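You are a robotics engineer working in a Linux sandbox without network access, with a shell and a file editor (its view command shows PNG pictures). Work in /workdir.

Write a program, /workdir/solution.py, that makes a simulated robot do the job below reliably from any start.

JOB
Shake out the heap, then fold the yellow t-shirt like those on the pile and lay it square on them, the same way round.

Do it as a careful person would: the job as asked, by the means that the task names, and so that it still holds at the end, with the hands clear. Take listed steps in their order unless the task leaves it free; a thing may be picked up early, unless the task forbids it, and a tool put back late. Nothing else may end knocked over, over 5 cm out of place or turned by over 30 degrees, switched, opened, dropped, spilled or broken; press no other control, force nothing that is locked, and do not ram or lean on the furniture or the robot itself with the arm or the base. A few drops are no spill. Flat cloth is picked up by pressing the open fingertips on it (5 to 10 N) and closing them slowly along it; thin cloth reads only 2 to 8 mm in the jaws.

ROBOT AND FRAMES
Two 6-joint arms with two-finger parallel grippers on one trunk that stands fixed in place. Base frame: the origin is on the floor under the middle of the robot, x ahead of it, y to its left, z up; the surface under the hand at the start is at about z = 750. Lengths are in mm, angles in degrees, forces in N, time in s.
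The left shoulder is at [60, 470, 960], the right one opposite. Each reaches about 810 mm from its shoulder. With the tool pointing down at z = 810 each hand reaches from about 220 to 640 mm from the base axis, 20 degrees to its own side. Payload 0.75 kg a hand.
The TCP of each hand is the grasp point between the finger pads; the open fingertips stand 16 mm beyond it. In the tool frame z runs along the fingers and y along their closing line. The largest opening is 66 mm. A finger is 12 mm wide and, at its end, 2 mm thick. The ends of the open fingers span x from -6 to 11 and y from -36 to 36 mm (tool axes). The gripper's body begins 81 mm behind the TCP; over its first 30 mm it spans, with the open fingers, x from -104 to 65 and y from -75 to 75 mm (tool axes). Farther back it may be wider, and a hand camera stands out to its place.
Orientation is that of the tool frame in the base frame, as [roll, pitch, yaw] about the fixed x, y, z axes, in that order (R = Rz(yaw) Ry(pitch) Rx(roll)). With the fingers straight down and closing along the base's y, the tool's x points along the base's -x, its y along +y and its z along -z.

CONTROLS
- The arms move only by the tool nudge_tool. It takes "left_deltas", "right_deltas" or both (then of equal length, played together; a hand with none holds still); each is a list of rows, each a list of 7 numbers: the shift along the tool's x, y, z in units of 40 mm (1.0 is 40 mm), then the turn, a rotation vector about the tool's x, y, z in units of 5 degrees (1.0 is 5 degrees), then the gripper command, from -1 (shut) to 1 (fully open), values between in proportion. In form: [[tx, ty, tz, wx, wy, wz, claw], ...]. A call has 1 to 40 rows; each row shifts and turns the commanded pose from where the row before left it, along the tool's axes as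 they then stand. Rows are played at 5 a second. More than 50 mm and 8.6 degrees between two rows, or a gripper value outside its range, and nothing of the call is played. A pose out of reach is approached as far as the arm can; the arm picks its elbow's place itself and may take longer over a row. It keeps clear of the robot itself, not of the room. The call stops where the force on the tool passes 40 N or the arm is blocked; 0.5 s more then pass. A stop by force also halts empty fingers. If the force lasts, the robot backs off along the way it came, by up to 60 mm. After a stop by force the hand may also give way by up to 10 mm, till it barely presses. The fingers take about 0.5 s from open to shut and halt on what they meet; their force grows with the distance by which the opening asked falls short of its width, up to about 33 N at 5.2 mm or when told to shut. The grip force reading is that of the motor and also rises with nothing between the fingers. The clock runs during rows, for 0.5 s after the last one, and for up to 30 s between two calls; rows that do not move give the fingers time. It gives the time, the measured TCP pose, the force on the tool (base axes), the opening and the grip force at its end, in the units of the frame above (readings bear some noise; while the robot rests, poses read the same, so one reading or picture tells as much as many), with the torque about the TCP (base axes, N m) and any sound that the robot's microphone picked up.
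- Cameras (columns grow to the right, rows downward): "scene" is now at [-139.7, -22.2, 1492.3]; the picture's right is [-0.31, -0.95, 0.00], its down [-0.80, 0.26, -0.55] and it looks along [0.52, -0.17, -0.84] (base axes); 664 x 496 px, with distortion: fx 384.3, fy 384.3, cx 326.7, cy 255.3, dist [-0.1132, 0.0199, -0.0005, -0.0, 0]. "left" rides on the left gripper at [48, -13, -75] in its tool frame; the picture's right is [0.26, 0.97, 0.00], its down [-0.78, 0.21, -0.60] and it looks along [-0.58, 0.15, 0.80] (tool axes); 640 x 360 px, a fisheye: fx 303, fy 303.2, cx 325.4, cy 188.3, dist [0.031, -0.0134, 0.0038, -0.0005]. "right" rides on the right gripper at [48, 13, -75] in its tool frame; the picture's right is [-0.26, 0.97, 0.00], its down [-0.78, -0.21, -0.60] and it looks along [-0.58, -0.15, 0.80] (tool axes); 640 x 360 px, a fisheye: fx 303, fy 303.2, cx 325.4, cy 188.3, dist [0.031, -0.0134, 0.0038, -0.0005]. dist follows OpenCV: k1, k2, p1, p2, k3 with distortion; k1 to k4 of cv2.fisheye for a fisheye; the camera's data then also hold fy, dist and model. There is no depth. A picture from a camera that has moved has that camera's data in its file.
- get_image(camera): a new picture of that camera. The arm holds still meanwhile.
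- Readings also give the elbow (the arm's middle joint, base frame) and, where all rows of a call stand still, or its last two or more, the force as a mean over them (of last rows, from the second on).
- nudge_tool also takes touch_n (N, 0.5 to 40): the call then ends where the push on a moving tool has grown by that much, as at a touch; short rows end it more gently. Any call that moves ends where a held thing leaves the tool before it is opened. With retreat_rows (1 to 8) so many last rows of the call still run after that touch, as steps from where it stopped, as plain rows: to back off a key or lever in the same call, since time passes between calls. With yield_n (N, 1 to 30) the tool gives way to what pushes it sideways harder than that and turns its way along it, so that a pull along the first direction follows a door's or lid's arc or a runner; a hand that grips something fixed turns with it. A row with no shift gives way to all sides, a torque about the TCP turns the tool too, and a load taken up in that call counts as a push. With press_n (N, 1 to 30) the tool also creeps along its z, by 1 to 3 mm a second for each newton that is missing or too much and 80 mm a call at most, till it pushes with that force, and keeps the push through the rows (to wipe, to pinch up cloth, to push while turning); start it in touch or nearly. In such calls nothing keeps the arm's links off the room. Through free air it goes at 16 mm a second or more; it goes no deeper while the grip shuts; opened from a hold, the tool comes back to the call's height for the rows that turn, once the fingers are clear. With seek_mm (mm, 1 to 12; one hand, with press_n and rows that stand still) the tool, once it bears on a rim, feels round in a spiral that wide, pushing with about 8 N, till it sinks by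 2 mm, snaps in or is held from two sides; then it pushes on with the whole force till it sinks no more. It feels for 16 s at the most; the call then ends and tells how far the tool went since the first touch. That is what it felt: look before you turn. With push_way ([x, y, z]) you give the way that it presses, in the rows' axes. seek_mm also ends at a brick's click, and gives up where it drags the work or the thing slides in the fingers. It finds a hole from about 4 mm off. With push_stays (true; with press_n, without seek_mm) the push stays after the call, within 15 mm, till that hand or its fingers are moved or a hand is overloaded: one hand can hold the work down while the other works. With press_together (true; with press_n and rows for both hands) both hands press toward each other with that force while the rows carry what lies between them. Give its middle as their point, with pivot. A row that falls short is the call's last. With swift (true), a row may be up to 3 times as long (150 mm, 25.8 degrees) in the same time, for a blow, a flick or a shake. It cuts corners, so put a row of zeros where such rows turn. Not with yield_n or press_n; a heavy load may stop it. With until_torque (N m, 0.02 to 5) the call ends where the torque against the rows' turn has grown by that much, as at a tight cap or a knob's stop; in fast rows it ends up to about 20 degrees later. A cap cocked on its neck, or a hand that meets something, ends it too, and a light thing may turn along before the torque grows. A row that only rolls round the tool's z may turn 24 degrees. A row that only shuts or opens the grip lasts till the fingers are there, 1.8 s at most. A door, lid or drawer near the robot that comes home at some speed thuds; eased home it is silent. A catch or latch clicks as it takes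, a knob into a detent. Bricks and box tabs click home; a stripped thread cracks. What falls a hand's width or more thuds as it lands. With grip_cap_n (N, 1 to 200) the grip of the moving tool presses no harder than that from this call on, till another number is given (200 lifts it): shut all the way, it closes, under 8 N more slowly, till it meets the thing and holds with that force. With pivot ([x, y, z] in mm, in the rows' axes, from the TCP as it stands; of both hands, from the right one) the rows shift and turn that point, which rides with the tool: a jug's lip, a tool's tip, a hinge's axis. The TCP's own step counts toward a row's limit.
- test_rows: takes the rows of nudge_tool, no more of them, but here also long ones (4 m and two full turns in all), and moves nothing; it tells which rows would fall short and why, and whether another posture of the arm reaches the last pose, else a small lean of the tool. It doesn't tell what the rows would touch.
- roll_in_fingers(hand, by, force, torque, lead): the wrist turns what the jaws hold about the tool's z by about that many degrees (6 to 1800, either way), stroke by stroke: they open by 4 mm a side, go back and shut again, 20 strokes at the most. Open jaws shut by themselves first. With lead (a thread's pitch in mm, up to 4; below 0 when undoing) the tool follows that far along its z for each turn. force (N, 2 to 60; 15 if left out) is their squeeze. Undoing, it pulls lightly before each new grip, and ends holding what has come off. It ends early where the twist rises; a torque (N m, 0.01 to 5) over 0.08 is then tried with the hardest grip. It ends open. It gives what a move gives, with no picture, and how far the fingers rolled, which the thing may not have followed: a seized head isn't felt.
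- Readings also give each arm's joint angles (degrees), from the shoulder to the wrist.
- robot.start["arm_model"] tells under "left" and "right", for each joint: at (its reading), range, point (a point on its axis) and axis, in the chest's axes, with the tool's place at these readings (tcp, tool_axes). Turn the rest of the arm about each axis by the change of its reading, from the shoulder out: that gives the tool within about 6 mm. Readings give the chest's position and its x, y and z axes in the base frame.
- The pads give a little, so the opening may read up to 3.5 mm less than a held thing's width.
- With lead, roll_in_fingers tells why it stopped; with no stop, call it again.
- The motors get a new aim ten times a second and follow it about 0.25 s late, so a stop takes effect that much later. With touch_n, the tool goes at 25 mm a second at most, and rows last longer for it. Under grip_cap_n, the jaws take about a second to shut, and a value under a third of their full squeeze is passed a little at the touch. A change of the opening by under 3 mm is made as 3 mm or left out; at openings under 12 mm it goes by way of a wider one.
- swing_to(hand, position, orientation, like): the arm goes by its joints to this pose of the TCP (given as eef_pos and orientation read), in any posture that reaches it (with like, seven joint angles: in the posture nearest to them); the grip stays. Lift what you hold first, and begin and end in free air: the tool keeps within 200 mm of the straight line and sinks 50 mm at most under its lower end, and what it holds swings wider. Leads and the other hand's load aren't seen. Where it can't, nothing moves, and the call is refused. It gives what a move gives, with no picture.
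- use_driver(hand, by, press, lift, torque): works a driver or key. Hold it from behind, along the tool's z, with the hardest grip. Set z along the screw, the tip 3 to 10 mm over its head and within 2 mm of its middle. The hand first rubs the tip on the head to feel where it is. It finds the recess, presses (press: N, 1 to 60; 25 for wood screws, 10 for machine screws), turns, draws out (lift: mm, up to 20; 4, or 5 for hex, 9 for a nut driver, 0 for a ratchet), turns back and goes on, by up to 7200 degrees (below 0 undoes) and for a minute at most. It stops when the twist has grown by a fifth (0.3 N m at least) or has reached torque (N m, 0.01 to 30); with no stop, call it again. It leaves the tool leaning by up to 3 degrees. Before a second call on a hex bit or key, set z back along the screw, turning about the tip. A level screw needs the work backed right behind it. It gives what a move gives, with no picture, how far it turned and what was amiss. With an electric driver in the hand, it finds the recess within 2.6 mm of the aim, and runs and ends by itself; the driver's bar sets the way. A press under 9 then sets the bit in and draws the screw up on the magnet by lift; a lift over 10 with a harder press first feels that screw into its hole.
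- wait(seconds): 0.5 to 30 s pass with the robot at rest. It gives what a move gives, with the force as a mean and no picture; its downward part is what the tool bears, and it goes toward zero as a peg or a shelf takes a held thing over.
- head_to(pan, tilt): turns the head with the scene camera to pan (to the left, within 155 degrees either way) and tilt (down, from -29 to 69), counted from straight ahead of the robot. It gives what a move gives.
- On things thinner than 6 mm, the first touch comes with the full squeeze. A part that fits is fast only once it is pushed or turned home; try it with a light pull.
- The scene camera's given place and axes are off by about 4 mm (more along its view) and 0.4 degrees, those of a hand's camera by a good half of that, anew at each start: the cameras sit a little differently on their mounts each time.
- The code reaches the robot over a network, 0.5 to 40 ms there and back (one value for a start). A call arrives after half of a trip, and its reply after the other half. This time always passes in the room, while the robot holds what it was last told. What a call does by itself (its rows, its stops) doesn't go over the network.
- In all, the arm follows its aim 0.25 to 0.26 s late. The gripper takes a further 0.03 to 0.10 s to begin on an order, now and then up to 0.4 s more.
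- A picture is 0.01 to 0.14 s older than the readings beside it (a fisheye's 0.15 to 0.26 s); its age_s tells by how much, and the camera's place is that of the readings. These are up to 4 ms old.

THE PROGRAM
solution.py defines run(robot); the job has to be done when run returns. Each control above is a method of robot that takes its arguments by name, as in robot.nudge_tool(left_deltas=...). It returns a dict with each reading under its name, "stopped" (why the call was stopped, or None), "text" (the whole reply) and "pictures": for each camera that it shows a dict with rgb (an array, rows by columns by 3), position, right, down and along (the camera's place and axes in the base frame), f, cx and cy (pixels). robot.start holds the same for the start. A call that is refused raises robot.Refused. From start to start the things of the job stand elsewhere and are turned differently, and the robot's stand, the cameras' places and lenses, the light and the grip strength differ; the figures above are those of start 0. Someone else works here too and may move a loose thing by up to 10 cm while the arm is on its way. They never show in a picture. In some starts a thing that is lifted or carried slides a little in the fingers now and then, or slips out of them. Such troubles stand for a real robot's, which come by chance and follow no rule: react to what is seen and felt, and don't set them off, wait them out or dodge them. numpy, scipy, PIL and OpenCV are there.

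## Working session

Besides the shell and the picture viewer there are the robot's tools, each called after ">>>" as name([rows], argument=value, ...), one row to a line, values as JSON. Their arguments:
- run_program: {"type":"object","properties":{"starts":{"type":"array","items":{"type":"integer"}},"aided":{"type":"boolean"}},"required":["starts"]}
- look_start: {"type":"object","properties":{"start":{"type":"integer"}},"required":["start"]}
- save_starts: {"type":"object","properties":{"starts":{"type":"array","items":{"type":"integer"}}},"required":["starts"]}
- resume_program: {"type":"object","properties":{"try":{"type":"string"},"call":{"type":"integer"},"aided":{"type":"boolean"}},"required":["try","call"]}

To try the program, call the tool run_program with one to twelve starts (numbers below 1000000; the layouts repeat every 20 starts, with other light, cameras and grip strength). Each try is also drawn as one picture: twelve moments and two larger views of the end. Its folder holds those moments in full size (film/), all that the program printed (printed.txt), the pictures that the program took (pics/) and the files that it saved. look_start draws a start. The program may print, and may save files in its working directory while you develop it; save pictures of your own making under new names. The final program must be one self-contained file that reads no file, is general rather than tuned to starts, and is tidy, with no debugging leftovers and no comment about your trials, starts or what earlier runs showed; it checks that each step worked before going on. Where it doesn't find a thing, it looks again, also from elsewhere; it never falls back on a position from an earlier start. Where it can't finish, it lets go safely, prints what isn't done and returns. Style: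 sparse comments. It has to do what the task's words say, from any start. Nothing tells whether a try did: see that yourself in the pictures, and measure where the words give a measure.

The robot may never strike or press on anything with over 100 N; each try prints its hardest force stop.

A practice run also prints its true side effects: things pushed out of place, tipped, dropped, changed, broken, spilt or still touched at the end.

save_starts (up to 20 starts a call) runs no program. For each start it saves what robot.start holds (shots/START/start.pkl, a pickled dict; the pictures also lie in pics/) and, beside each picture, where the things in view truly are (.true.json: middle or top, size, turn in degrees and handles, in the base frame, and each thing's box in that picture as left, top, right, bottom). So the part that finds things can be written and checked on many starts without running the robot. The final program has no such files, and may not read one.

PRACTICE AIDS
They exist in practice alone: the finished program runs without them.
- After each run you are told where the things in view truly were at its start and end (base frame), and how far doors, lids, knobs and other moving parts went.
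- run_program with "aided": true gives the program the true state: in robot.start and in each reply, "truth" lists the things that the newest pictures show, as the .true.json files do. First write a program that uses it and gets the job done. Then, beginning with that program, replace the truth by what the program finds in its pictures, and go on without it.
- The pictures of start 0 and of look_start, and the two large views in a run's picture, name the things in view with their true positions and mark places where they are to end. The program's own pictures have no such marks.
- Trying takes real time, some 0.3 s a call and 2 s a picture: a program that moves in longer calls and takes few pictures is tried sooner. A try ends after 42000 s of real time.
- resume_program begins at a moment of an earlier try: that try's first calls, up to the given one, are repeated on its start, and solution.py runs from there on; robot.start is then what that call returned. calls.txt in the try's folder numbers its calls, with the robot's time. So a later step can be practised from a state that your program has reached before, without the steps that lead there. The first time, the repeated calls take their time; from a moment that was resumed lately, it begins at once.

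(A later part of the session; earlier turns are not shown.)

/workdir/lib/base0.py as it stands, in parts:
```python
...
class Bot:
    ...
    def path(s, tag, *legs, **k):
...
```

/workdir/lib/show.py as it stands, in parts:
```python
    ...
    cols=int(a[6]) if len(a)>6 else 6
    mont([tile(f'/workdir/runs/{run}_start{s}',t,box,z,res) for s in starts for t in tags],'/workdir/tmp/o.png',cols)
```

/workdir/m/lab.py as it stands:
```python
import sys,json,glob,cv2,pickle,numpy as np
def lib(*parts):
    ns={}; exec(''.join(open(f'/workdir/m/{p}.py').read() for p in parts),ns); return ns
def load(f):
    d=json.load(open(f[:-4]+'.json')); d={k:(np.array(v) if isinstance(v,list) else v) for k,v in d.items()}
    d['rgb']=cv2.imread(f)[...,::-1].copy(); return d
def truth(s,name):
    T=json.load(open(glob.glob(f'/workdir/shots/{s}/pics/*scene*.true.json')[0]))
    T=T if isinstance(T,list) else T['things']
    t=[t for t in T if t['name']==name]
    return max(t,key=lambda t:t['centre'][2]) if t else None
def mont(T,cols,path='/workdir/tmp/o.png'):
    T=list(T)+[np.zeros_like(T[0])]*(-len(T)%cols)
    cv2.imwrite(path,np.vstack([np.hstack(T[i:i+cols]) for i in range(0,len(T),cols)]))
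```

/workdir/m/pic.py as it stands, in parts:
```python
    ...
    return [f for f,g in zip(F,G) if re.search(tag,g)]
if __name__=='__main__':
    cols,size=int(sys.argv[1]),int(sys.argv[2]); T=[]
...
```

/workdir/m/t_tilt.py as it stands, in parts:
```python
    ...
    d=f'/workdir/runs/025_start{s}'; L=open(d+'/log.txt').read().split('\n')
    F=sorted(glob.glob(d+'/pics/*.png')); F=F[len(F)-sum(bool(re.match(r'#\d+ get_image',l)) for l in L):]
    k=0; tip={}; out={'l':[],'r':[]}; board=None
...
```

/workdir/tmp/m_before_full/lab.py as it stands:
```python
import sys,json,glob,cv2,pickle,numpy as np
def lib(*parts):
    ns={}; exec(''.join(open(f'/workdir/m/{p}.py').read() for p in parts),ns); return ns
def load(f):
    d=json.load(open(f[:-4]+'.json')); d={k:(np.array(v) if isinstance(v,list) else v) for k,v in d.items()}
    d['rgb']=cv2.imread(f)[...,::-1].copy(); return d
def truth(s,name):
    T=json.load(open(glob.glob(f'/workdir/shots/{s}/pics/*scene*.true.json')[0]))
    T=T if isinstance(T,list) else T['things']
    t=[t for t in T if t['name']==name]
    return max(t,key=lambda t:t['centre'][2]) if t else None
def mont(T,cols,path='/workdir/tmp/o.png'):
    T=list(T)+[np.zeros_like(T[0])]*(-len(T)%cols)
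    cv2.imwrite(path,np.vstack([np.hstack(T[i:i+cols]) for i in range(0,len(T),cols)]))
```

```bash
cd /workdir; for s in 7 14 17 11 12 2; do echo "== $s"; sed -n '/variant/,$p' runs/030_start$s/log.txt | grep -v "    T \[" | cut -c1-170 | grep -v "^#.*None$"; done
```

```text
== 7
variant 0 752 0 8
    r [236, -478, 793] lag [3, 4, 3] F [1, -1, 3] w 66.0 q [2, 31, -21]
    TEXT right hand out of reach, approached as far as the arm can: row 2 (row 2: the arm would meet the robot's body; short by 19.0 mm and 0.0 degrees)
    r [236, -477, 774] lag [3, 4, 22] F [2, 0, 3] w 66.0 q [2, 24, -22]
    r [234, -478, 751] lag [-6, 1, -1] F [-4, -1, 4] w 66.0 q [0, 18, -20]
-16 [ 371. -382.   16.] [ -2.   5.   0. 157.  -0.  18. -20.] [ 180.   -1. -163.]
    r [243, -475, 751] lag [-5, 1, -1] F [-4, -2, 2] w 66.0 q [0, 19, -19]
-8 [ 371. -382.   16.] [ -2.   6.   0. 156.  -0.  19. -19.] [ 180.   -0. -163.]
    r [251, -473, 751] lag [-4, 1, -1] F [-3, -1, 3] w 66.0 q [0, 20, -18]
0 [ 371. -382.   16.] [ -1.   7.   0. 154.  -0.  20. -18.] [ 180.   -0. -163.]
    r [254, -473, 750] lag [-9, -1, -2] F [-9, -3, 7] w 66.0 q [0, 20, -18]
8 [ 371. -382.   16.] [ -1.   8.   0. 153.  -0.  20. -18.] [ 180.   -1. -163.]
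    r [254, -472, 750] lag [-16, -3, -2] F [-16, -6, 18] w 65.7 q [0, 22, -17]
16 [ 371. -382.   16.] [ -1.   8.   0. 152.  -0.  22. -17.] [ 179.   -2. -163.]
#13 nudge_tool  dt 3 13:51 clock 10.9 stop stopped in row 1 (right hand): the force on the tool passed its limit at 40 N (the readings are from after the stop); the comma
    TEXT stops so far: 1, the hardest at 40 N
    TEXT stopped in row 1 (right hand): the force on the tool passed its limit at 40 N (the readings are from after the stop); the commanded pose is now the measured one
    r [254, -472, 750] lag [-24, -5, -2] F [1, -1, 4] w 65.7 q [-1, 24, -16]
stopped in row 1 (right hand): the force on the tool passed its limit at 40 N (the readings are from after the stop); the commanded pose is now the measured one
[ 371. -382.   16.]
== 14
variant 1 752 0 8
    r [240, -525, 795] lag [0, 3, 5] F [0, -1, 3] w 65.8 q [1, 32, -28]
    r [245, -526, 755] lag [5, 3, 3] F [1, -1, 4] w 65.8 q [2, 20, -29]
    r [248, -524, 752] lag [0, 4, 0] F [-5, 1, 2] w 65.8 q [2, 20, -28]
-16 [ 382. -438.   10.] [-17.   7.   0. 154.   2.  20. -28.] [ 179.    0. -170.]
    r [256, -522, 753] lag [0, 4, 1] F [-5, -1, 3] w 65.8 q [2, 21, -27]
-8 [ 382. -438.   10.] [-16.   7.   0. 152.   2.  21. -27.] [ 179.    0. -170.]
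    r [260, -522, 753] lag [-3, 3, 1] F [-10, -3, 12] w 65.4 q [2, 22, -27]
0 [ 382. -437.   10.] [-15.   8.   0. 151.   2.  22. -27.] [ 179.   -0. -170.]
    r [261, -522, 753] lag [-10, 2, 1] F [-16, -5, 17] w 65.3 q [1, 23, -26]
8 [ 382. -437.   10.] [-15.   9.   0. 150.   1.  23. -26.] [ 179.   -1. -170.]
    r [262, -522, 753] lag [-18, 0, 1] F [-23, -7, 22] w 65.3 q [0, 25, -26]
16 [ 382. -437.   10.] [-15.   9.   0. 149.   0.  25. -26.] [ 179.   -2. -169.]
#13 nudge_tool  dt 2 13:51 clock 10.4 stop stopped in row 1 (right hand): the force on the tool passed its limit at 46 N (the readings are from after the stop); the comma
    TEXT stops so far: 1, the hardest at 46 N
    TEXT stopped in row 1 (right hand): the force on the tool passed its limit at 46 N (the readings are from after the stop); the commanded pose is now the measured one
    r [261, -521, 753] lag [-26, -1, 1] F [1, 1, 6] w 65.3 q [0, 26, -26]
stopped in row 1 (right hand): the force on the tool passed its limit at 46 N (the readings are from after the stop); the commanded pose is now the measured one
[ 383. -437.   10.]
== 17
variant 3 752 0 100
    r [267, -392, 794] lag [5, 3, 4] F [1, 0, 4] w 65.9 q [1, 32, 17]
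    r [267, -391, 756] lag [4, 4, 4] F [1, 0, 2] w 65.9 q [2, 22, 16]
#8 nudge_tool  dt 3 13:51 clock 6.9 stop stopped in row 4 (right hand): the force on the tool passed its limit at 53 N (the readings are from after the stop); the command
    TEXT stops so far: 1, the hardest at 53 N
    TEXT stopped in row 4 (right hand): the force on the tool passed its limit at 53 N (the readings are from after the stop); the commanded pose is now the measured one
    r [276, -390, 754] lag [-70, 0, 2] F [2, 0, 3] w 65.9 q [2, 28, 12]
stopped in row 4 (right hand): the force on the tool passed its limit at 53 N (the readings are from after the stop); the commanded pose is now the measured one
[ 408. -327.    3.]
== 11
variant 2 758 0 100
    r [287, -469, 796] lag [2, 5, 6] F [1, 0, 3] w 65.9 q [1, 33, -12]
    r [289, -469, 761] lag [5, 5, 3] F [2, 1, 3] w 65.9 q [2, 24, -12]
    r [361, -457, 759] lag [-6, 2, 1] F [-10, -3, 4] w 65.9 q [1, 33, -10]
60 [ 481. -376.   12.] [  2.  17.   0. 131.   1.  33. -10.] [ 179.   -0. -170.]
[ 481. -376.   12.]
== 12
variant 4 758 0 8
    r [315, -357, 796] lag [5, 4, 6] F [2, -1, 3] w 65.8 q [1, 36, -5]
    r [316, -357, 763] lag [6, 4, 5] F [3, 0, 1] w 65.8 q [1, 29, -5]
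    r [317, -356, 761] lag [0, 2, 3] F [-5, -3, 2] w 65.8 q [1, 29, -5]
-16 [ 418. -234.   27.] [ 24.  14.   0. 136.   1.  29.  -5.] [ 180.    0. -153.]
    r [324, -353, 760] lag [-1, 1, 2] F [-5, -3, 2] w 65.8 q [1, 30, -5]
-8 [ 418. -234.   27.] [ 24.  15.   0. 134.   1.  30.  -5.] [ 179.    0. -153.]
    r [329, -349, 760] lag [-2, 1, 2] F [-6, -4, 2] w 65.8 q [1, 31, -5]
0 [ 418. -234.   27.] [ 24.  16.   0. 133.   1.  31.  -5.] [ 179.    0. -153.]
    r [330, -349, 759] lag [-9, -2, 1] F [-12, -7, 7] w 65.8 q [1, 32, -4]
8 [ 418. -234.   27.] [ 24.  17.   0. 132.   1.  32.  -4.] [ 179.   -1. -153.]
    r [340, -344, 759] lag [-5, -1, 1] F [-9, -5, 3] w 65.6 q [1, 33, -4]
16 [ 424. -227.   29.] [ 24.  18.   0. 130.   1.  33.  -4.] [ 179.   -0. -153.]
    r [347, -341, 758] lag [-5, -1, 0] F [-10, -6, 6] w 65.6 q [1, 34, -4]
24 [ 430. -222.   30.] [ 24.  19.   0. 128.   1.  34.  -4.] [ 179.   -0. -153.]
    r [350, -339, 758] lag [-10, -4, 0] F [-8, -6, 3] w 65.6 q [1, 35, -4]
32 [ 432. -221.   30.] [ 24.  20.   0. 127.   1.  35.  -4.] [ 179.   -1. -152.]
    r [361, -334, 758] lag [-6, -2, 0] F [-10, -6, 5] w 65.6 q [1, 36, -4]
40 [ 441. -214.   31.] [ 24.  21.   0. 125.   1.  36.  -4.] [ 180.   -1. -152.]
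[ 441. -214.   31.]
== 2
variant 5 758 10 100
    r [331, -201, 796] lag [3, 3, 6] F [1, 1, 3] w 65.9 q [-14, 43, 91]
    r [333, -200, 764] lag [4, 4, 6] F [1, 1, 4] w 65.9 q [-16, 38, 93]
    r [393, -241, 761] lag [-8, 7, 3] F [-9, -2, 2] w 65.9 q [-14, 38, 80]
60 [ 471. -359.  -35.] [ 39.  27.   0. 111. -14.  38.  80.] [180.   9. 149.]
[ 471. -359.  -35.]
```

```bash
cd /workdir; cat > m/seq.py <<'EOF'
"""python3 m/seq.py RUN starts tags : top views of scene pictures with true marks"""
import sys,re,ast; sys.path.insert(0,'/workdir/m')
from lab import *
n=lib('a_base','b_vis')
def shots(run,s):
    d=f'/workdir/runs/{run}_start{s}'; L=open(d+'/log.txt').read().split('\n'); G=[]
    for i,l in enumerate(L):
        if re.match(r'#\d+ get_image',l):
            m=re.match(r'    T (\[\[.*\]\]) (\[.*?\])',L[i+1]); G.append((l.split()[2],m and (np.array(ast.literal_eval(m[1])),np.array(ast.literal_eval(m[2])))))
    F=sorted(glob.glob(d+'/pics/*.png')); F=F[len(F)-len(G):]
    return [(f,g,t) for f,(g,t) in zip(F,G)]
def view(f,t,z,x=(700,190),y=(270,-270),k=.8):
    U,V=np.meshgrid(np.arange(x[0],x[1],-1/k),np.arange(y[0],y[1],-1/k),indexing='ij')
    im=n['sample'](load(f),np.dstack([U,V]),z)[...,::-1].astype(np.uint8).copy()
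    if t:
        for p,c in [(q,(0,0,255)) for q in t[0]]+[(t[1],(255,0,0))]:
            cv2.circle(im,(int((y[0]-p[1])*k),int((x[0]-p[0])*k)),3,c,-1)
    return im
if __name__=='__main__':
    run=sys.argv[1]; T=[]; specs=[a.split(':') for a in sys.argv[3:]]
    for s in sys.argv[2].split(','):
        S=shots(run,s)
        for tag,k,z,*w in specs:
            m=[q for q in S if re.search(tag,q[1]) and q[1].endswith('.s')]
            w=int(w[0]) if w else 270
            im=view(m[int(k)][0],m[int(k)][2],int(z),y=(w,-w)) if -len(m)<=int(k)<len(m) else np.zeros((408,int(w*1.6),3),np.uint8)
            cv2.putText(im,s,(4,14),0,.5,(255,0,0),2); T.append(im)
    per=len(specs); rows=[np.hstack(T[i:i+per]) for i in range(0,len(T),per)]
    mont(rows,max(1,2100//rows[0].shape[1]))
EOF
python3 m/seq.py 029 6,16,17,2 fold_side:0:754 fold_side:1:756 fold_half:0:757:150 fold_half:1:760:150 bring_near:0:765:150
```

```text
(no output)
```

View /workdir/tmp/o.png

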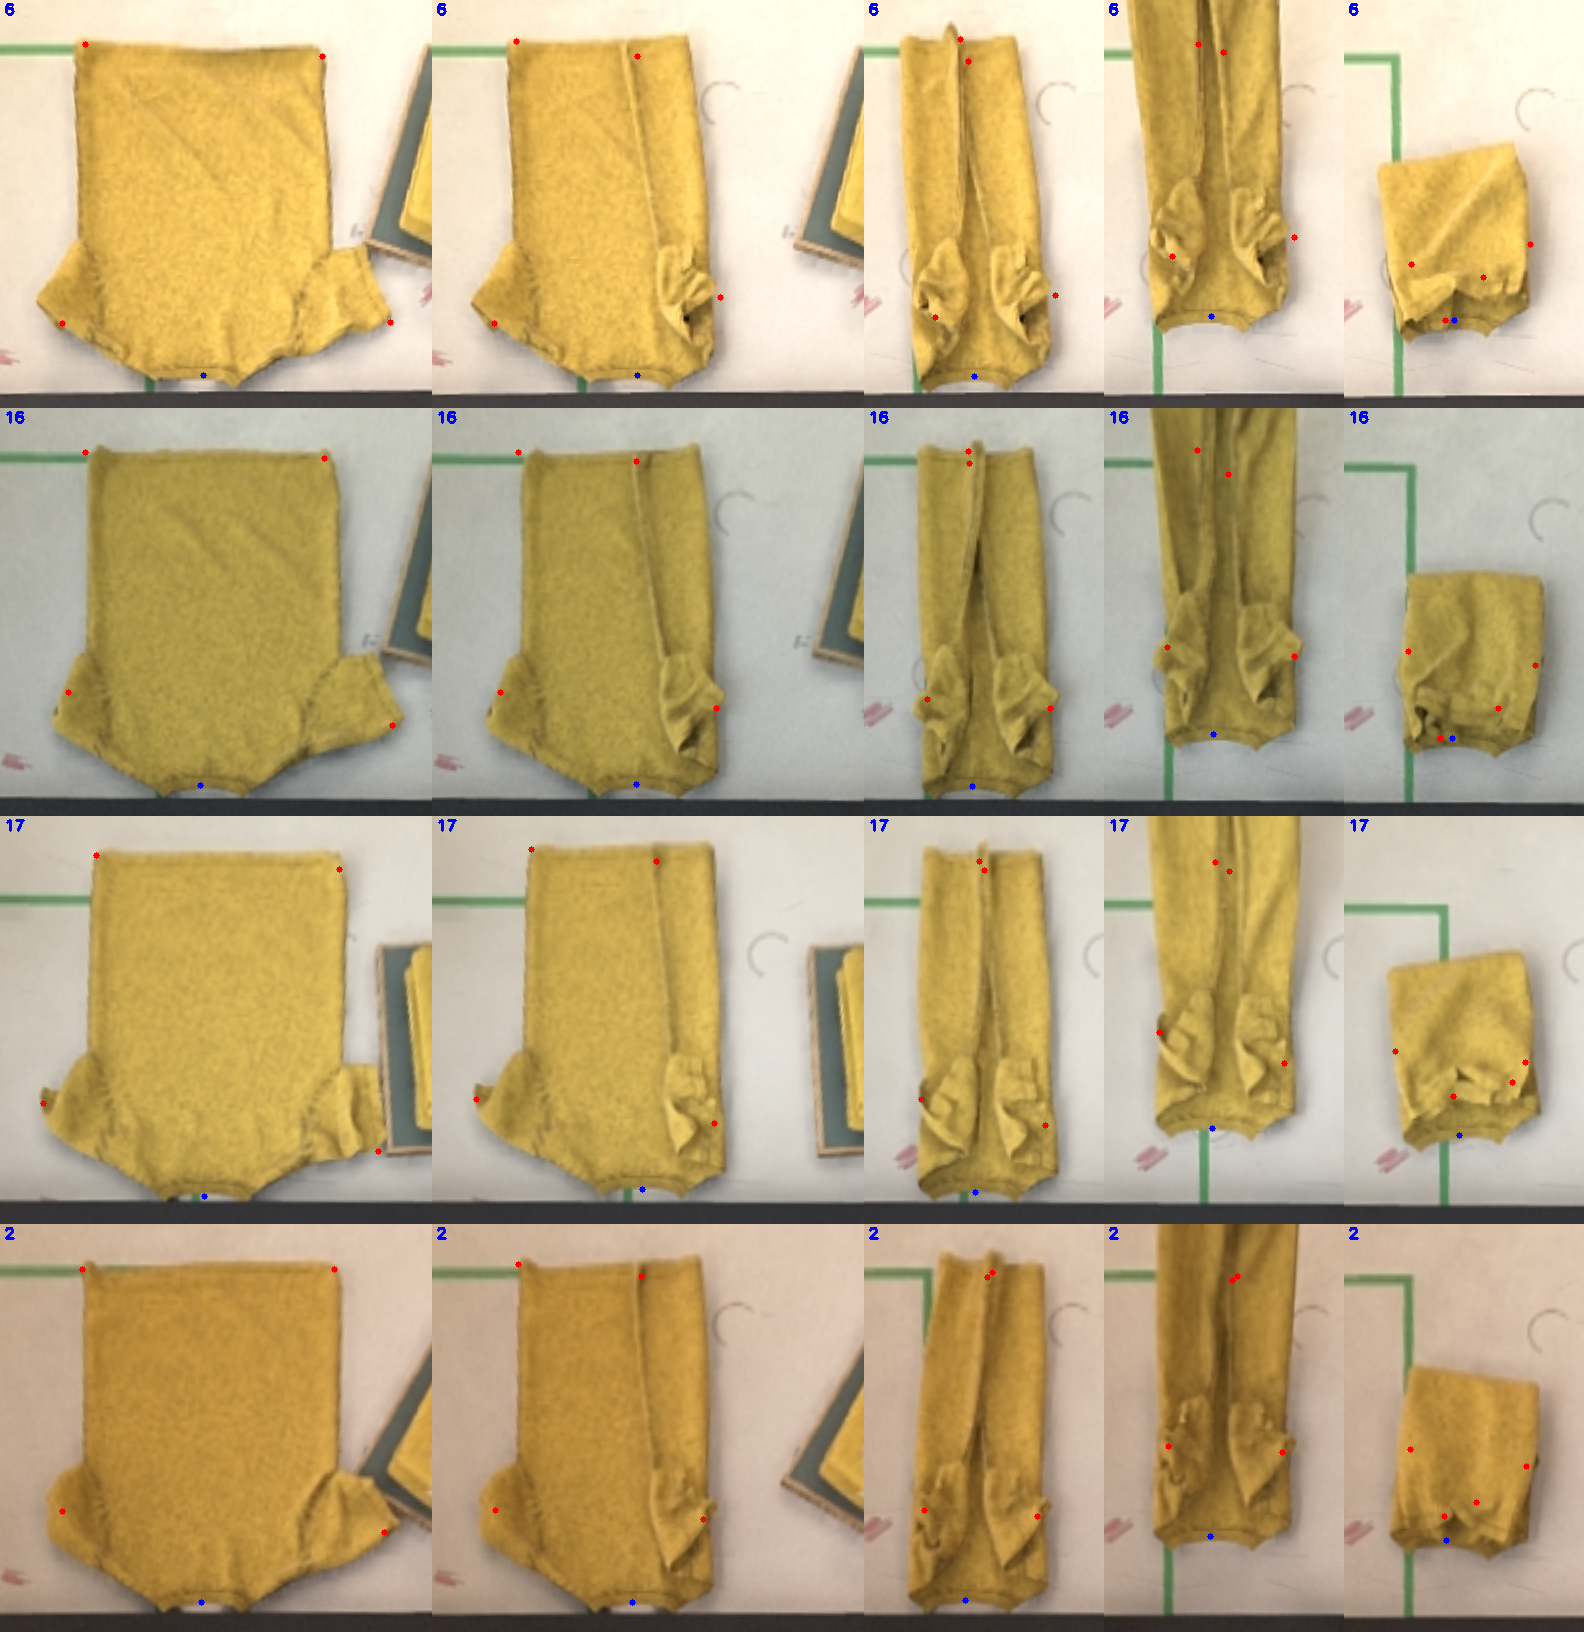

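```bash
cd /workdir; python3 m/pic.py 4 480 '029_17,6,16,13,4,18:^turn_onto_pile.*s$@300,580,140,400' '029_12,8:^turn_onto_pile.*s$@300,580,140,400'; sed -n '/^packet/,/park<turn/p' runs/029_start17/log.txt | cut -c1-160
```

```text
packet [412.3  -0.6] 6.1 top -119.2 end 113.0 [88, 84, 87, 83, 88, 89, 86, 89]
#97 nudge_tool hover<line_up<turn_onto_pile dt 6 13:23 clock 123.3 stop None
    l [490, 101, 846] lag [3, 0, 4] F [1, -1, 3] w 64.3 q [33, 48, -71]
    r [509, -81, 850] lag [3, -1, 4] F [1, 1, 3] w 62.1 q [21, 66, -68]
#98 get_image line_up<turn_onto_pile<do.l dt 2 13:23 clock None stop None
   align left [ 4.7 -2.6  1.6 -5.3  0.8  3.6]
#99 get_image line_up<turn_onto_pile<do.r dt 2 13:23 clock None stop None
   align right [-0.7 -5.8  1.1  2.1  2.1  1.3]
#100 nudge_tool pinch<take<turn_onto_pile dt 12 13:24 clock 124.8 stop None
    l [483, 75, 762] lag [-3, 1, 2] F [-8, 6, 4] w 64.3 q [28, 48, -65]
    r [504, -52, 760] lag [-1, 0, 1] F [-8, -6, 3] w 62.1 q [20, 65, -66]
#101 nudge_tool press<pinch<take dt 16 13:24 clock 125.5 stop None
    l [484, 74, 757] lag [0, -1, 3] F [-3, 2, 3] w 64.3 q [29, 47, -65]
    r [506, -52, 757] lag [3, 2, 5] F [2, 0, 4] w 62.1 q [20, 64, -66]
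#102 nudge_tool press<pinch<take dt 18 13:24 clock 126.2 stop None
    l [485, 73, 755] lag [2, -3, 6] F [1, 0, 5] w 64.5 q [29, 46, -66]
    r [505, -52, 751] lag [3, 2, 5] F [3, 2, 3] w 62.1 q [20, 63, -67]
#103 nudge_tool press<pinch<take dt 17 13:24 clock 126.9 stop None
    l [485, 72, 754] lag [3, -5, 10] F [1, -1, 6] w 64.5 q [30, 46, -66]
    r [505, -52, 751] lag [4, 3, 10] F [6, 3, 10] w 61.4 q [21, 62, -67]
#104 nudge_tool press<pinch<take dt 18 13:25 clock 127.6 stop None
    l [486, 72, 754] lag [4, -6, 13] F [1, 0, 8] w 64.6 q [30, 45, -66]
#105 nudge_tool pinch<take<turn_onto_pile dt 53 13:26 clock 129.8 stop None
    l [484, 66, 755] lag [2, -12, 18] F [0, -1, 13] w 16.3 q [31, 44, -67]
    r [504, -49, 751] lag [3, 7, 14] F [3, 2, 11] w 16.3 q [21, 62, -67]
#106 nudge_tool pinch<take<turn_onto_pile dt 30 13:26 clock 130.7 stop None
    l [484, 65, 755] lag [2, -12, 20] F [-8, 4, 16] w 9.4 q [31, 45, -67]
    r [506, -48, 752] lag [4, 7, 18] F [0, 0, 10] w 6.2 q [21, 62, -67]
#107 nudge_tool pinch<take<turn_onto_pile dt 27 13:27 clock 131.5 stop None
    l [484, 65, 755] lag [2, -12, 18] F [-7, 5, 14] w 9.3 q [31, 45, -67]
    r [505, -48, 751] lag [4, 7, 16] F [-4, -2, 11] w 6.2 q [21, 62, -67]
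#108 nudge_tool turn_onto_pile<do dt 80 13:28 clock 134.6 stop None
    l [362, 63, 1044] lag [-1, -1, -10] F [2, -1, -4] w 8.2 q [20, 67, -42]
    r [379, -66, 1046] lag [-4, 2, -9] F [-2, -1, -5] w 6.1 q [17, 83, -52]
#109 nudge_tool turn_onto_pile<do dt 68 13:29 clock 137.6 stop None
    l [516, -163, 1027] lag [-1, -2, 0] F [-3, 1, 2] w 7.8 q [33, 26, -56]
    r [545, -277, 1016] lag [-3, 13, -11] F [16, 7, 4] w 6.1 q [23, 99, -86]
#110 get_image turn_onto_pile<do.s dt 1 13:29 clock None stop None
    T [[498, -194, 878], [519, -270, 885], [535, -279, 900], [534, -150, 950]] [542.0, -176.0, 855.0] 0.1 1060.0
#111 nudge_tool turn_onto_pile<do dt 90 13:31 clock 140.5 stop None
    l [325, -200, 828] lag [4, -1, 4] F [0, -2, 2] w 7.8 q [-26, 50, 0]
    r [354, -323, 828] lag [2, 5, 4] F [0, 0, 4] w 5.8 q [78, 23, -165]
#112 get_image turn_onto_pile<do.s dt 1 13:31 clock None stop None
    T [[430, -209, 808], [434, -291, 809], [449, -298, 806], [381, -176, 828]] [494.0, -193.0, 805.0] 0.2 861.0
#113 get_image turn_onto_pile<do.l dt 3 13:31 clock None stop None
#114 get_image turn_onto_pile<do.r dt 2 13:31 clock None stop None
#115 nudge_tool turn_onto_pile<do dt 57 13:32 clock 143.1 stop None
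    l [262, -210, 881] lag [-1, 1, -19] F [3, -9, -3] w 26.1 q [6, 56, -8]
    r [288, -336, 895] lag [-6, 3, -5] F [-1, 1, -4] w 25.8 q [27, 58, -104]
#116 nudge_tool park<turn_onto_pile<do dt 6 13:32 clock 145.3 stop None
```

View /workdir/tmp/o.png

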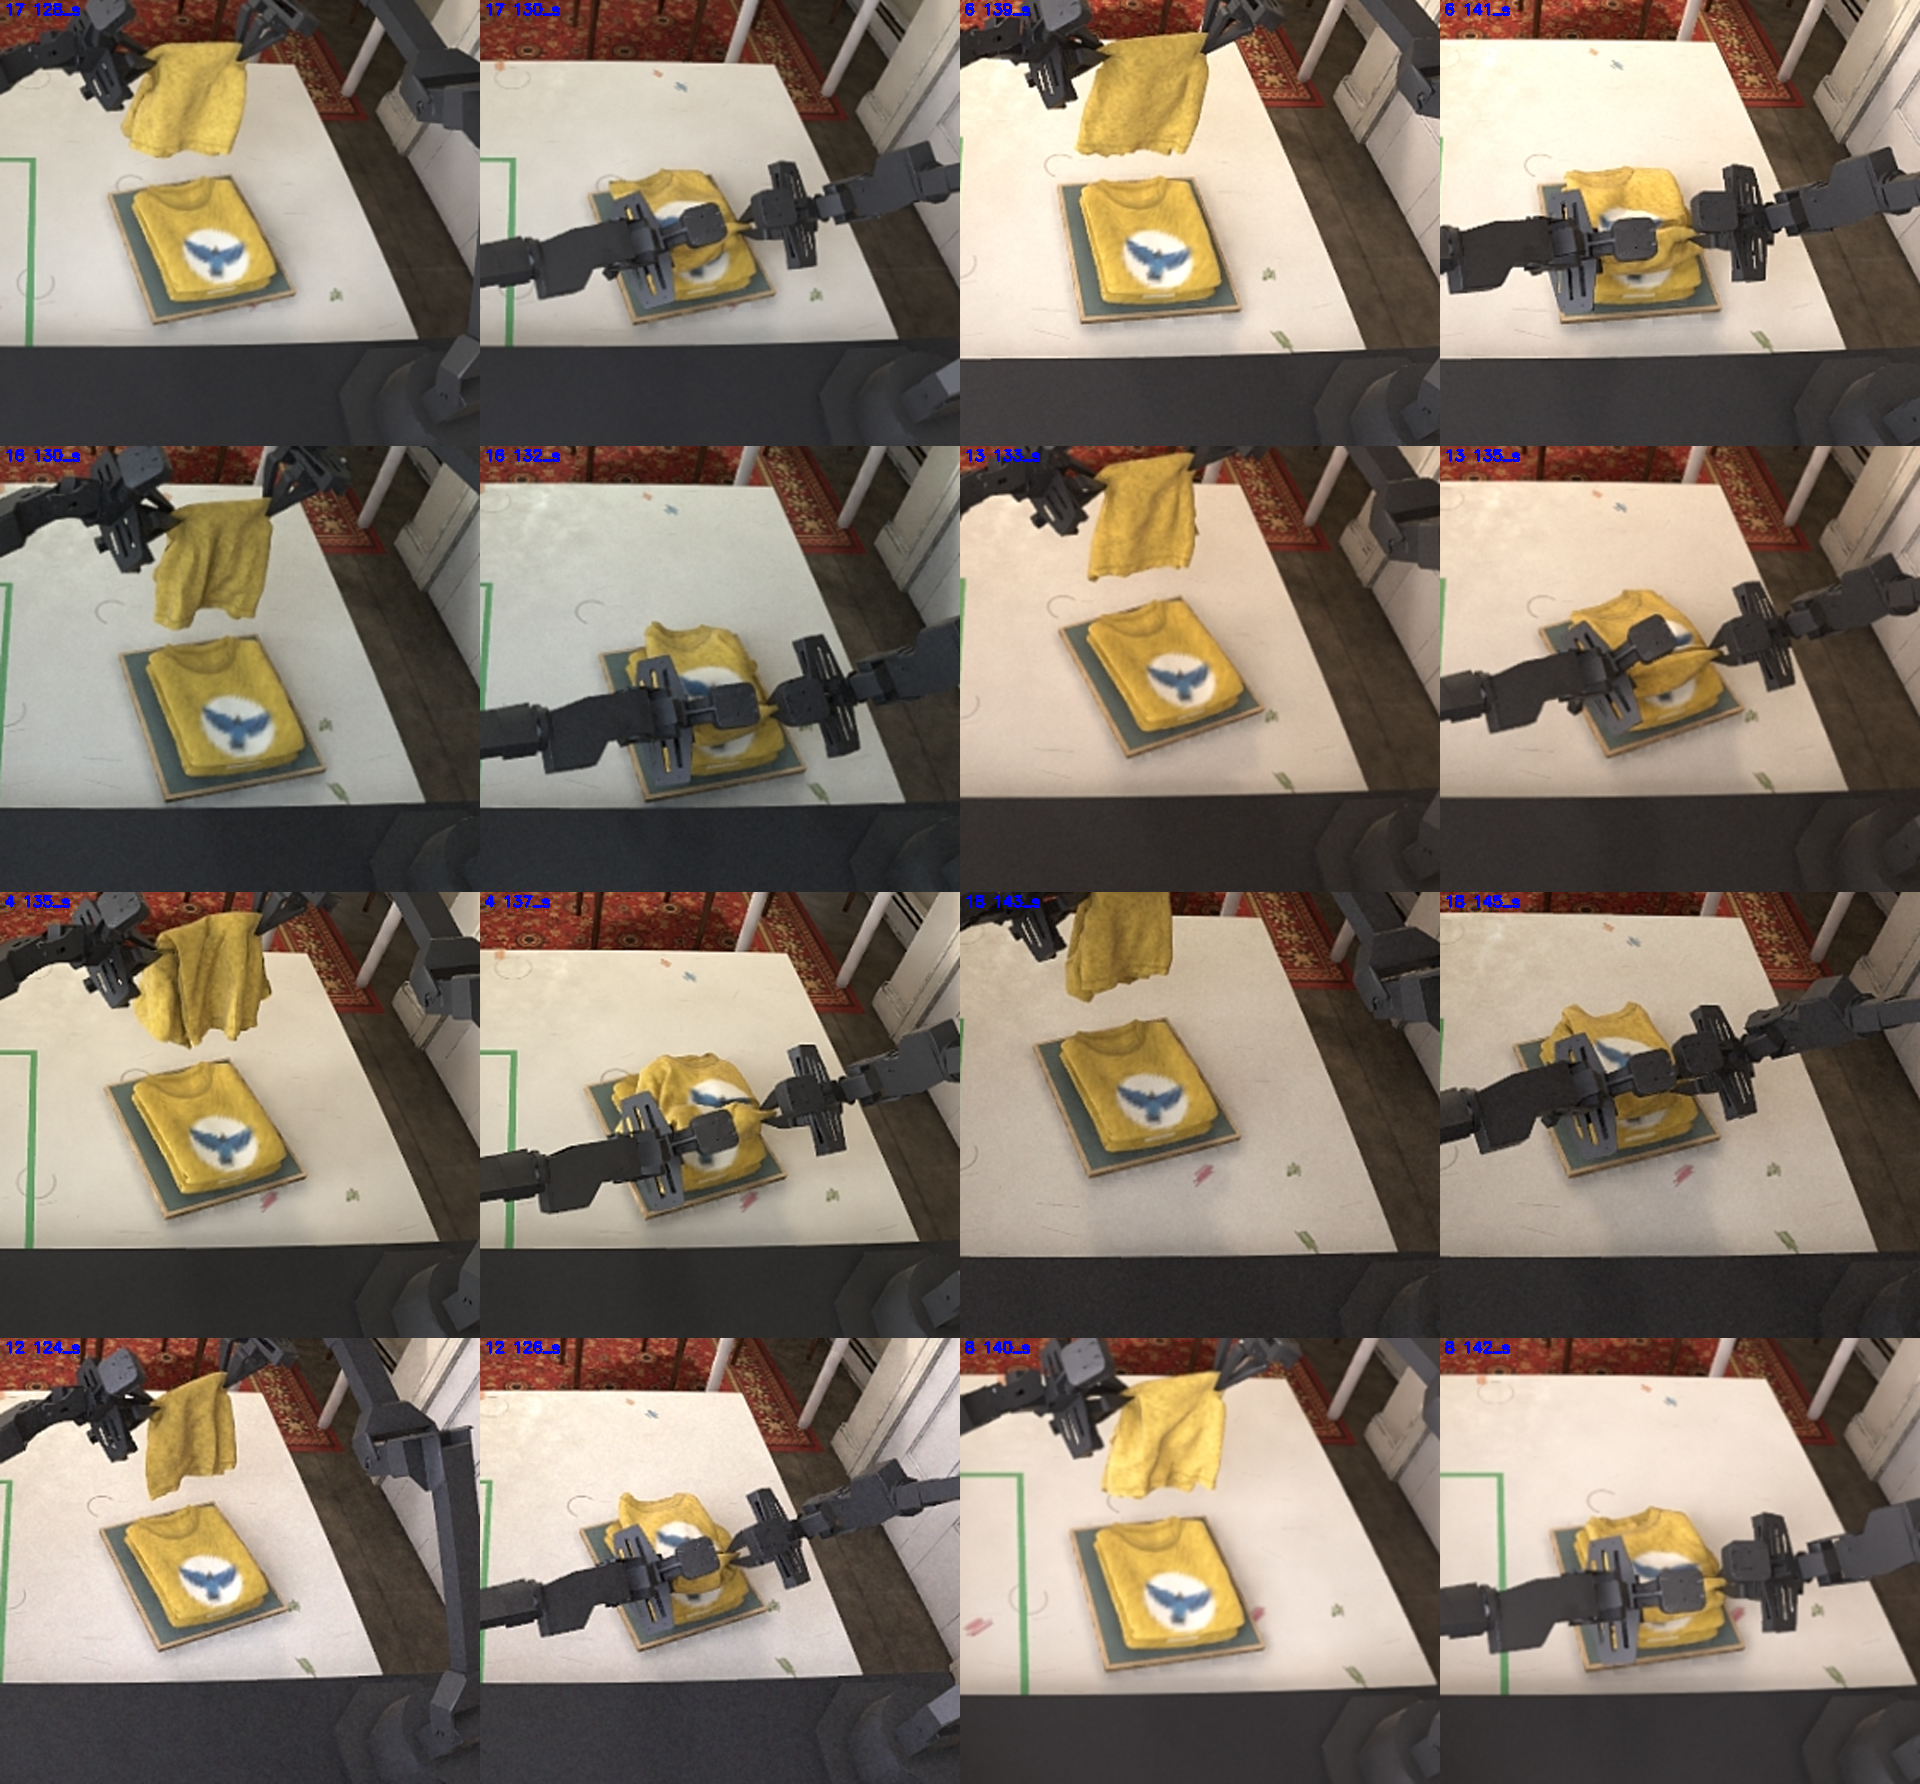

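```bash
cd /workdir; python3 m/seq.py 029 4,13,18,11 fold_side:0:754 fold_side:1:756 fold_half:0:757:150 fold_half:1:760:150 bring_near:0:765:150; cp tmp/o.png tmp/o1.png; python3 m/seq.py 029 7,8,12,14 fold_side:0:754 fold_side:1:756 fold_half:0:757:150 fold_half:1:760:150 bring_near:0:765:150
```

```text
(no output)
```

View /workdir/tmp/o1.png

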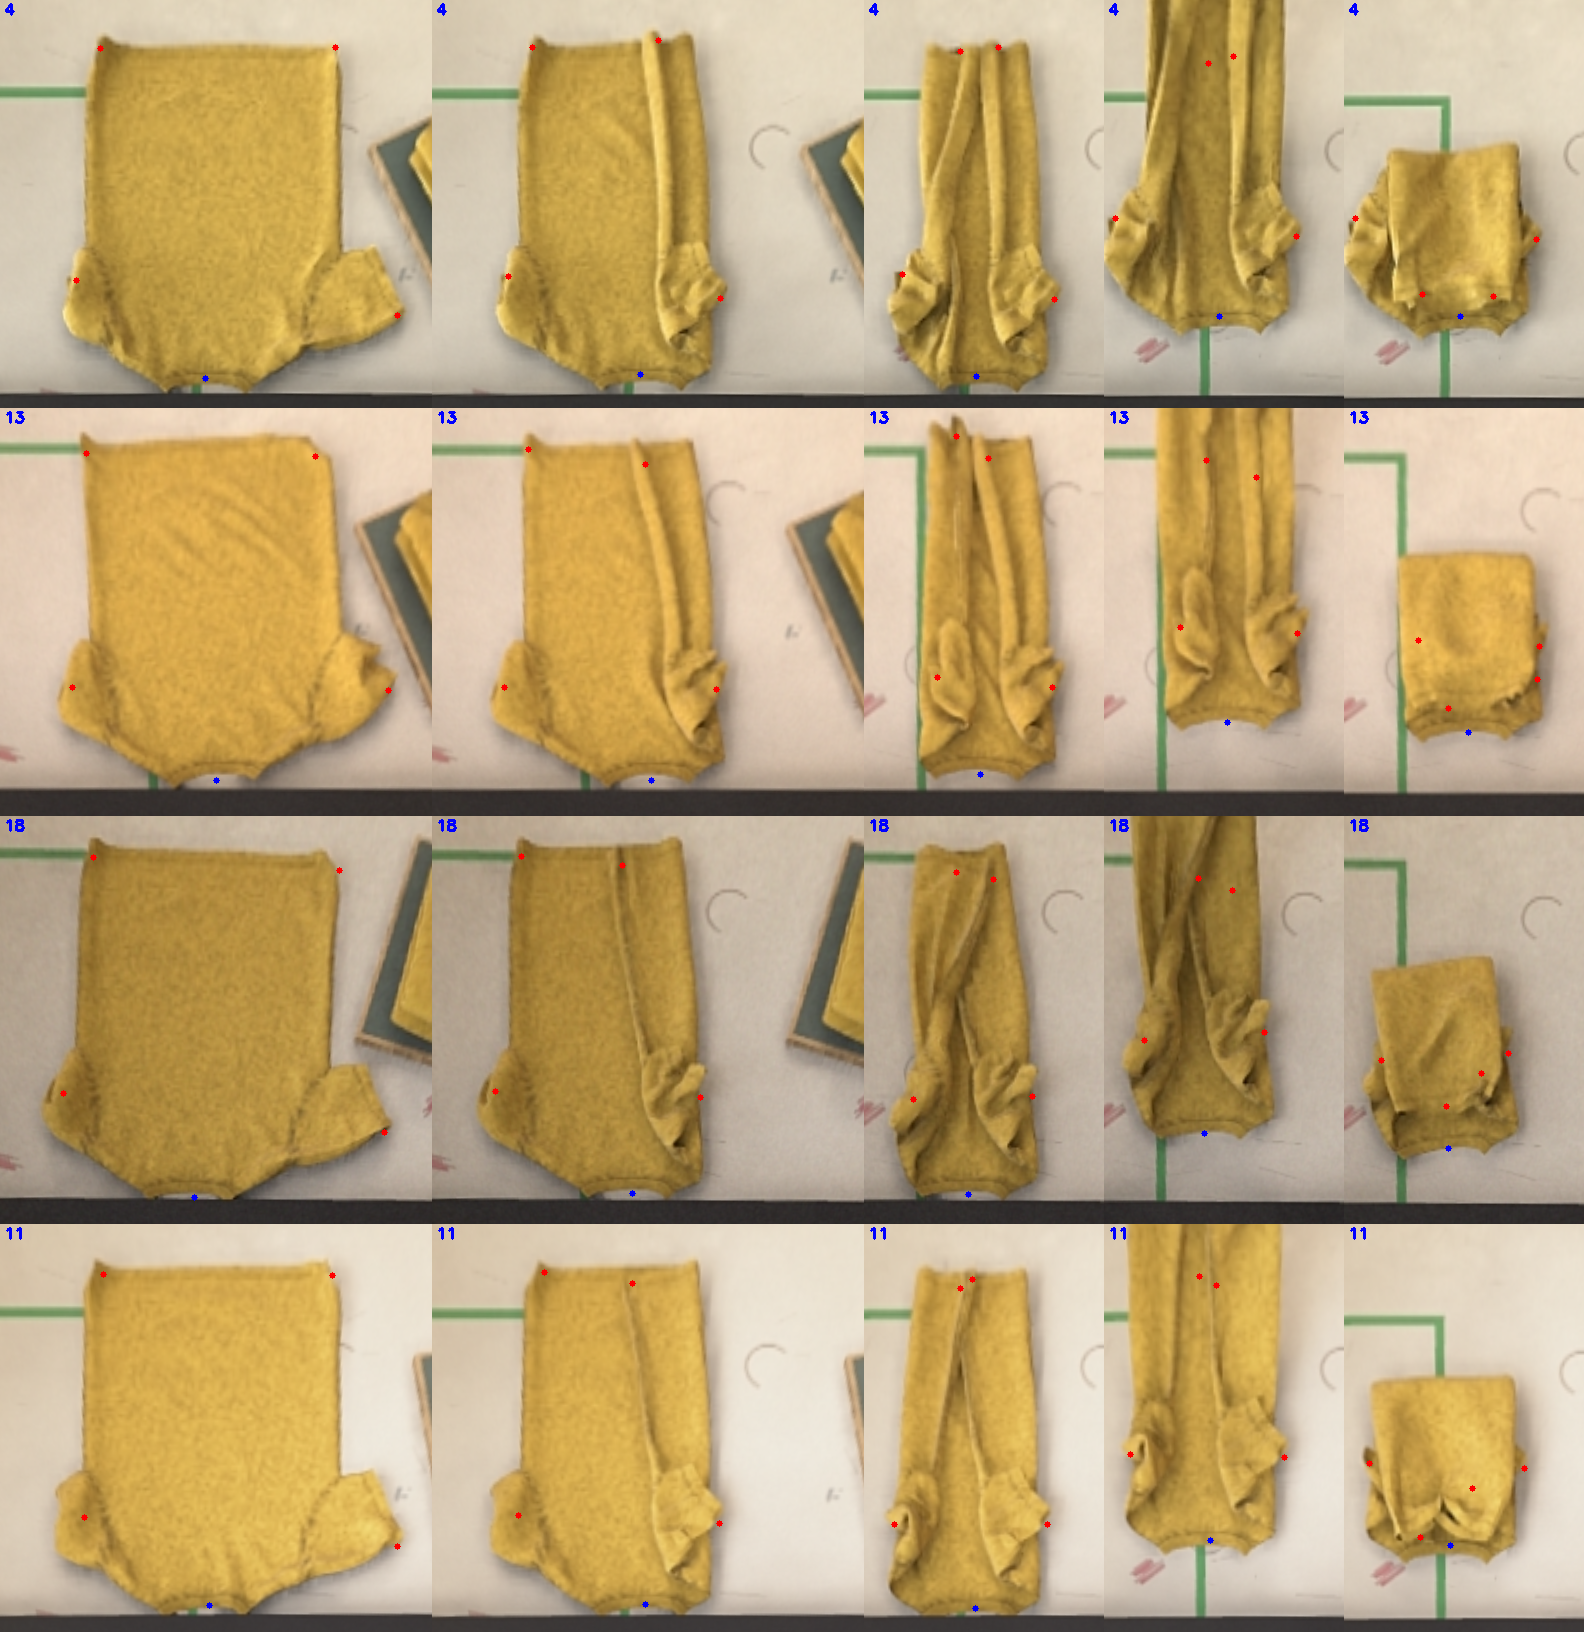

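View /workdir/tmp/o.png

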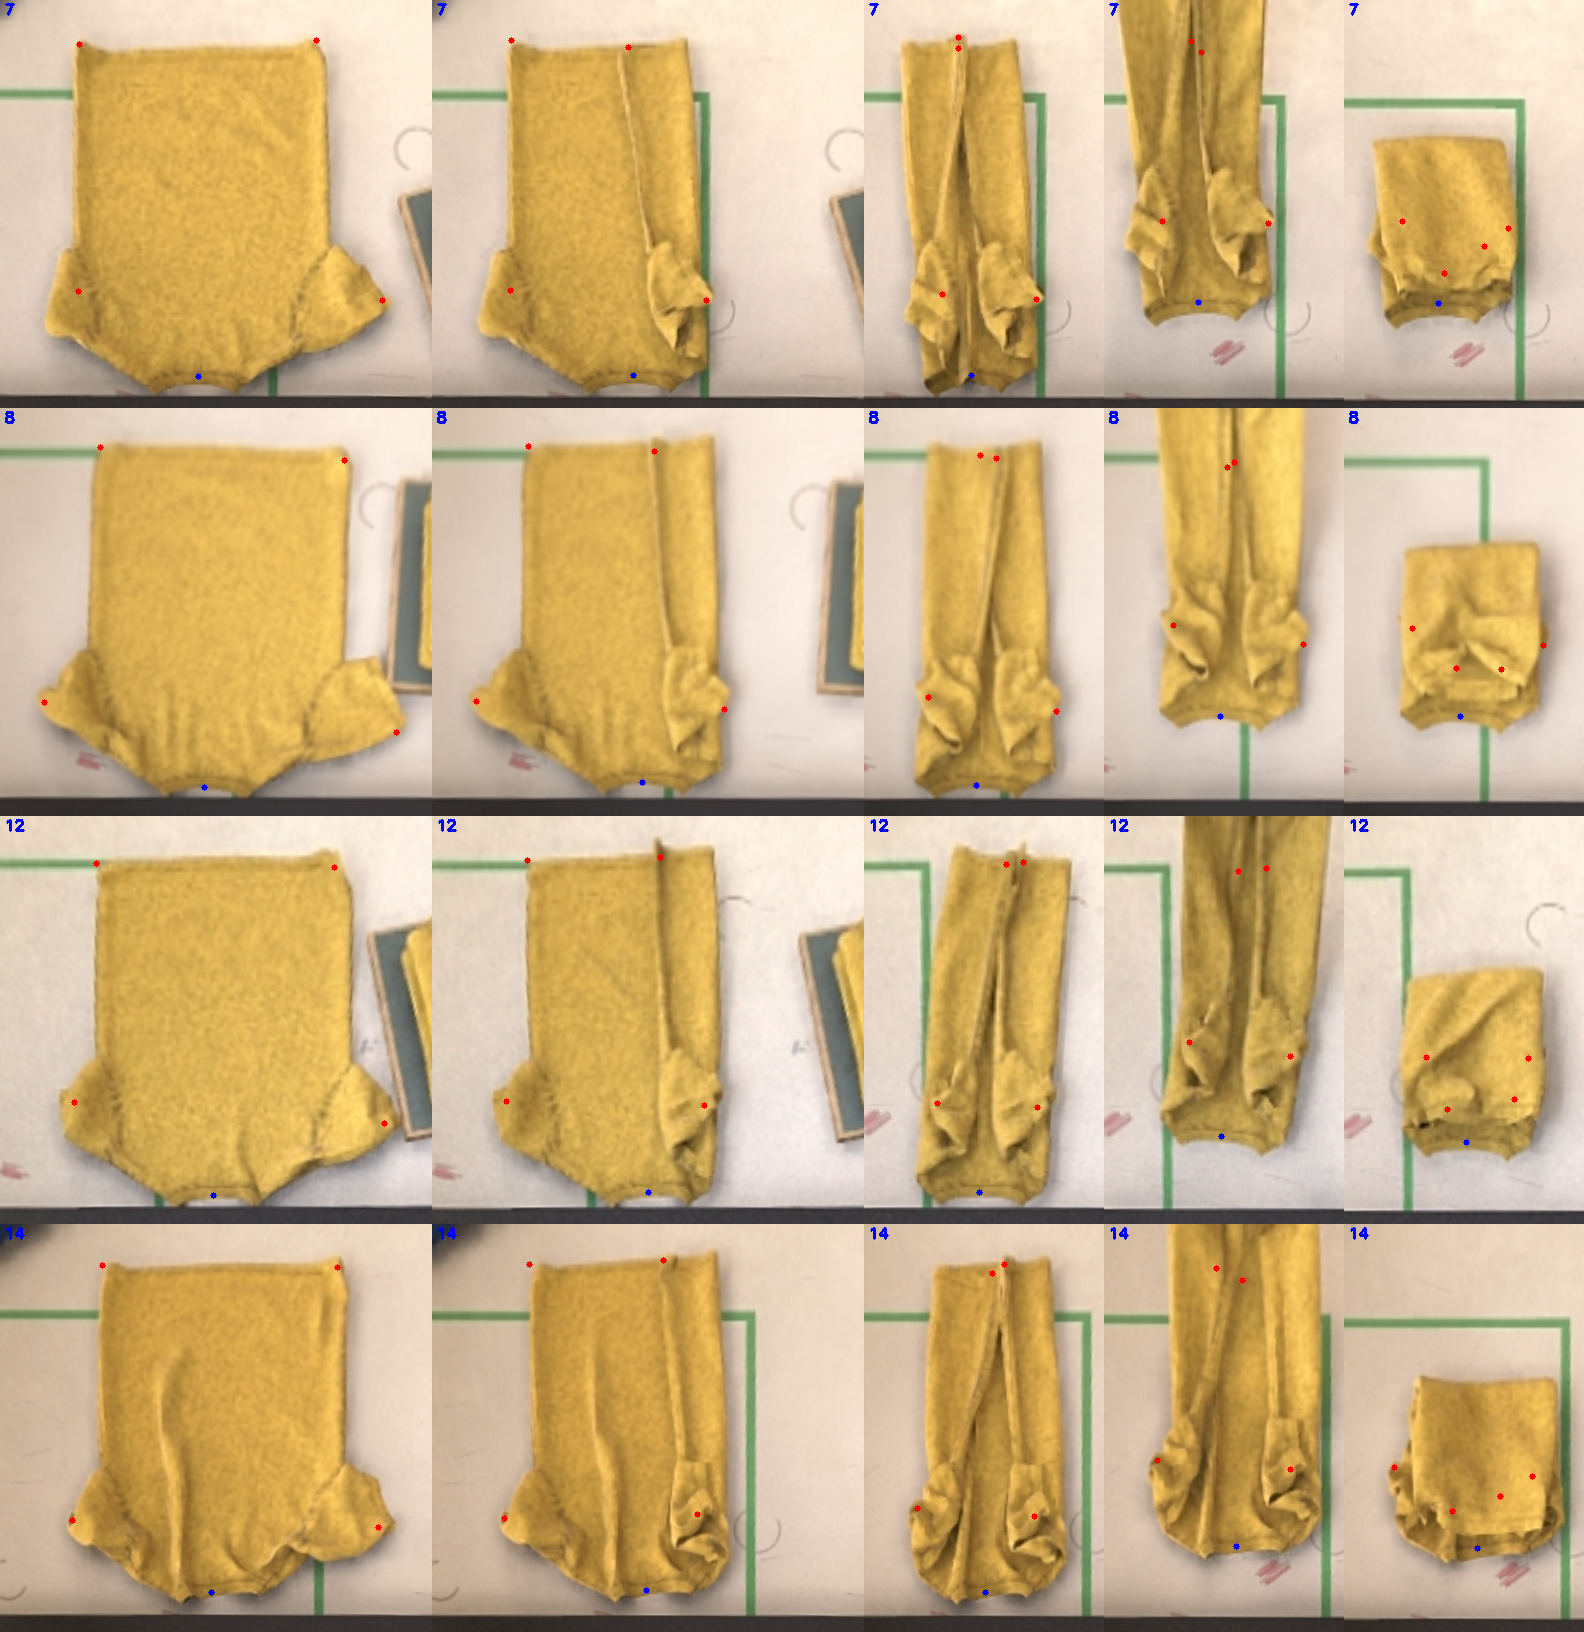

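```bash
cd /workdir; python3 m/pic.py 3 640 '029_4,11,18,13,7,17:^line_up<fold_side.*r$:1' '029_4,11,17:^line_up<fold_side.*l$:0'; cp tmp/o.png tmp/o1.png; python3 m/seq.py 029 4,11,18,13,7,17,8,14 'look<survey|^survey<slide_board<make_room:1:756:330' fold_side:0:754
```

```text
(no output)
```

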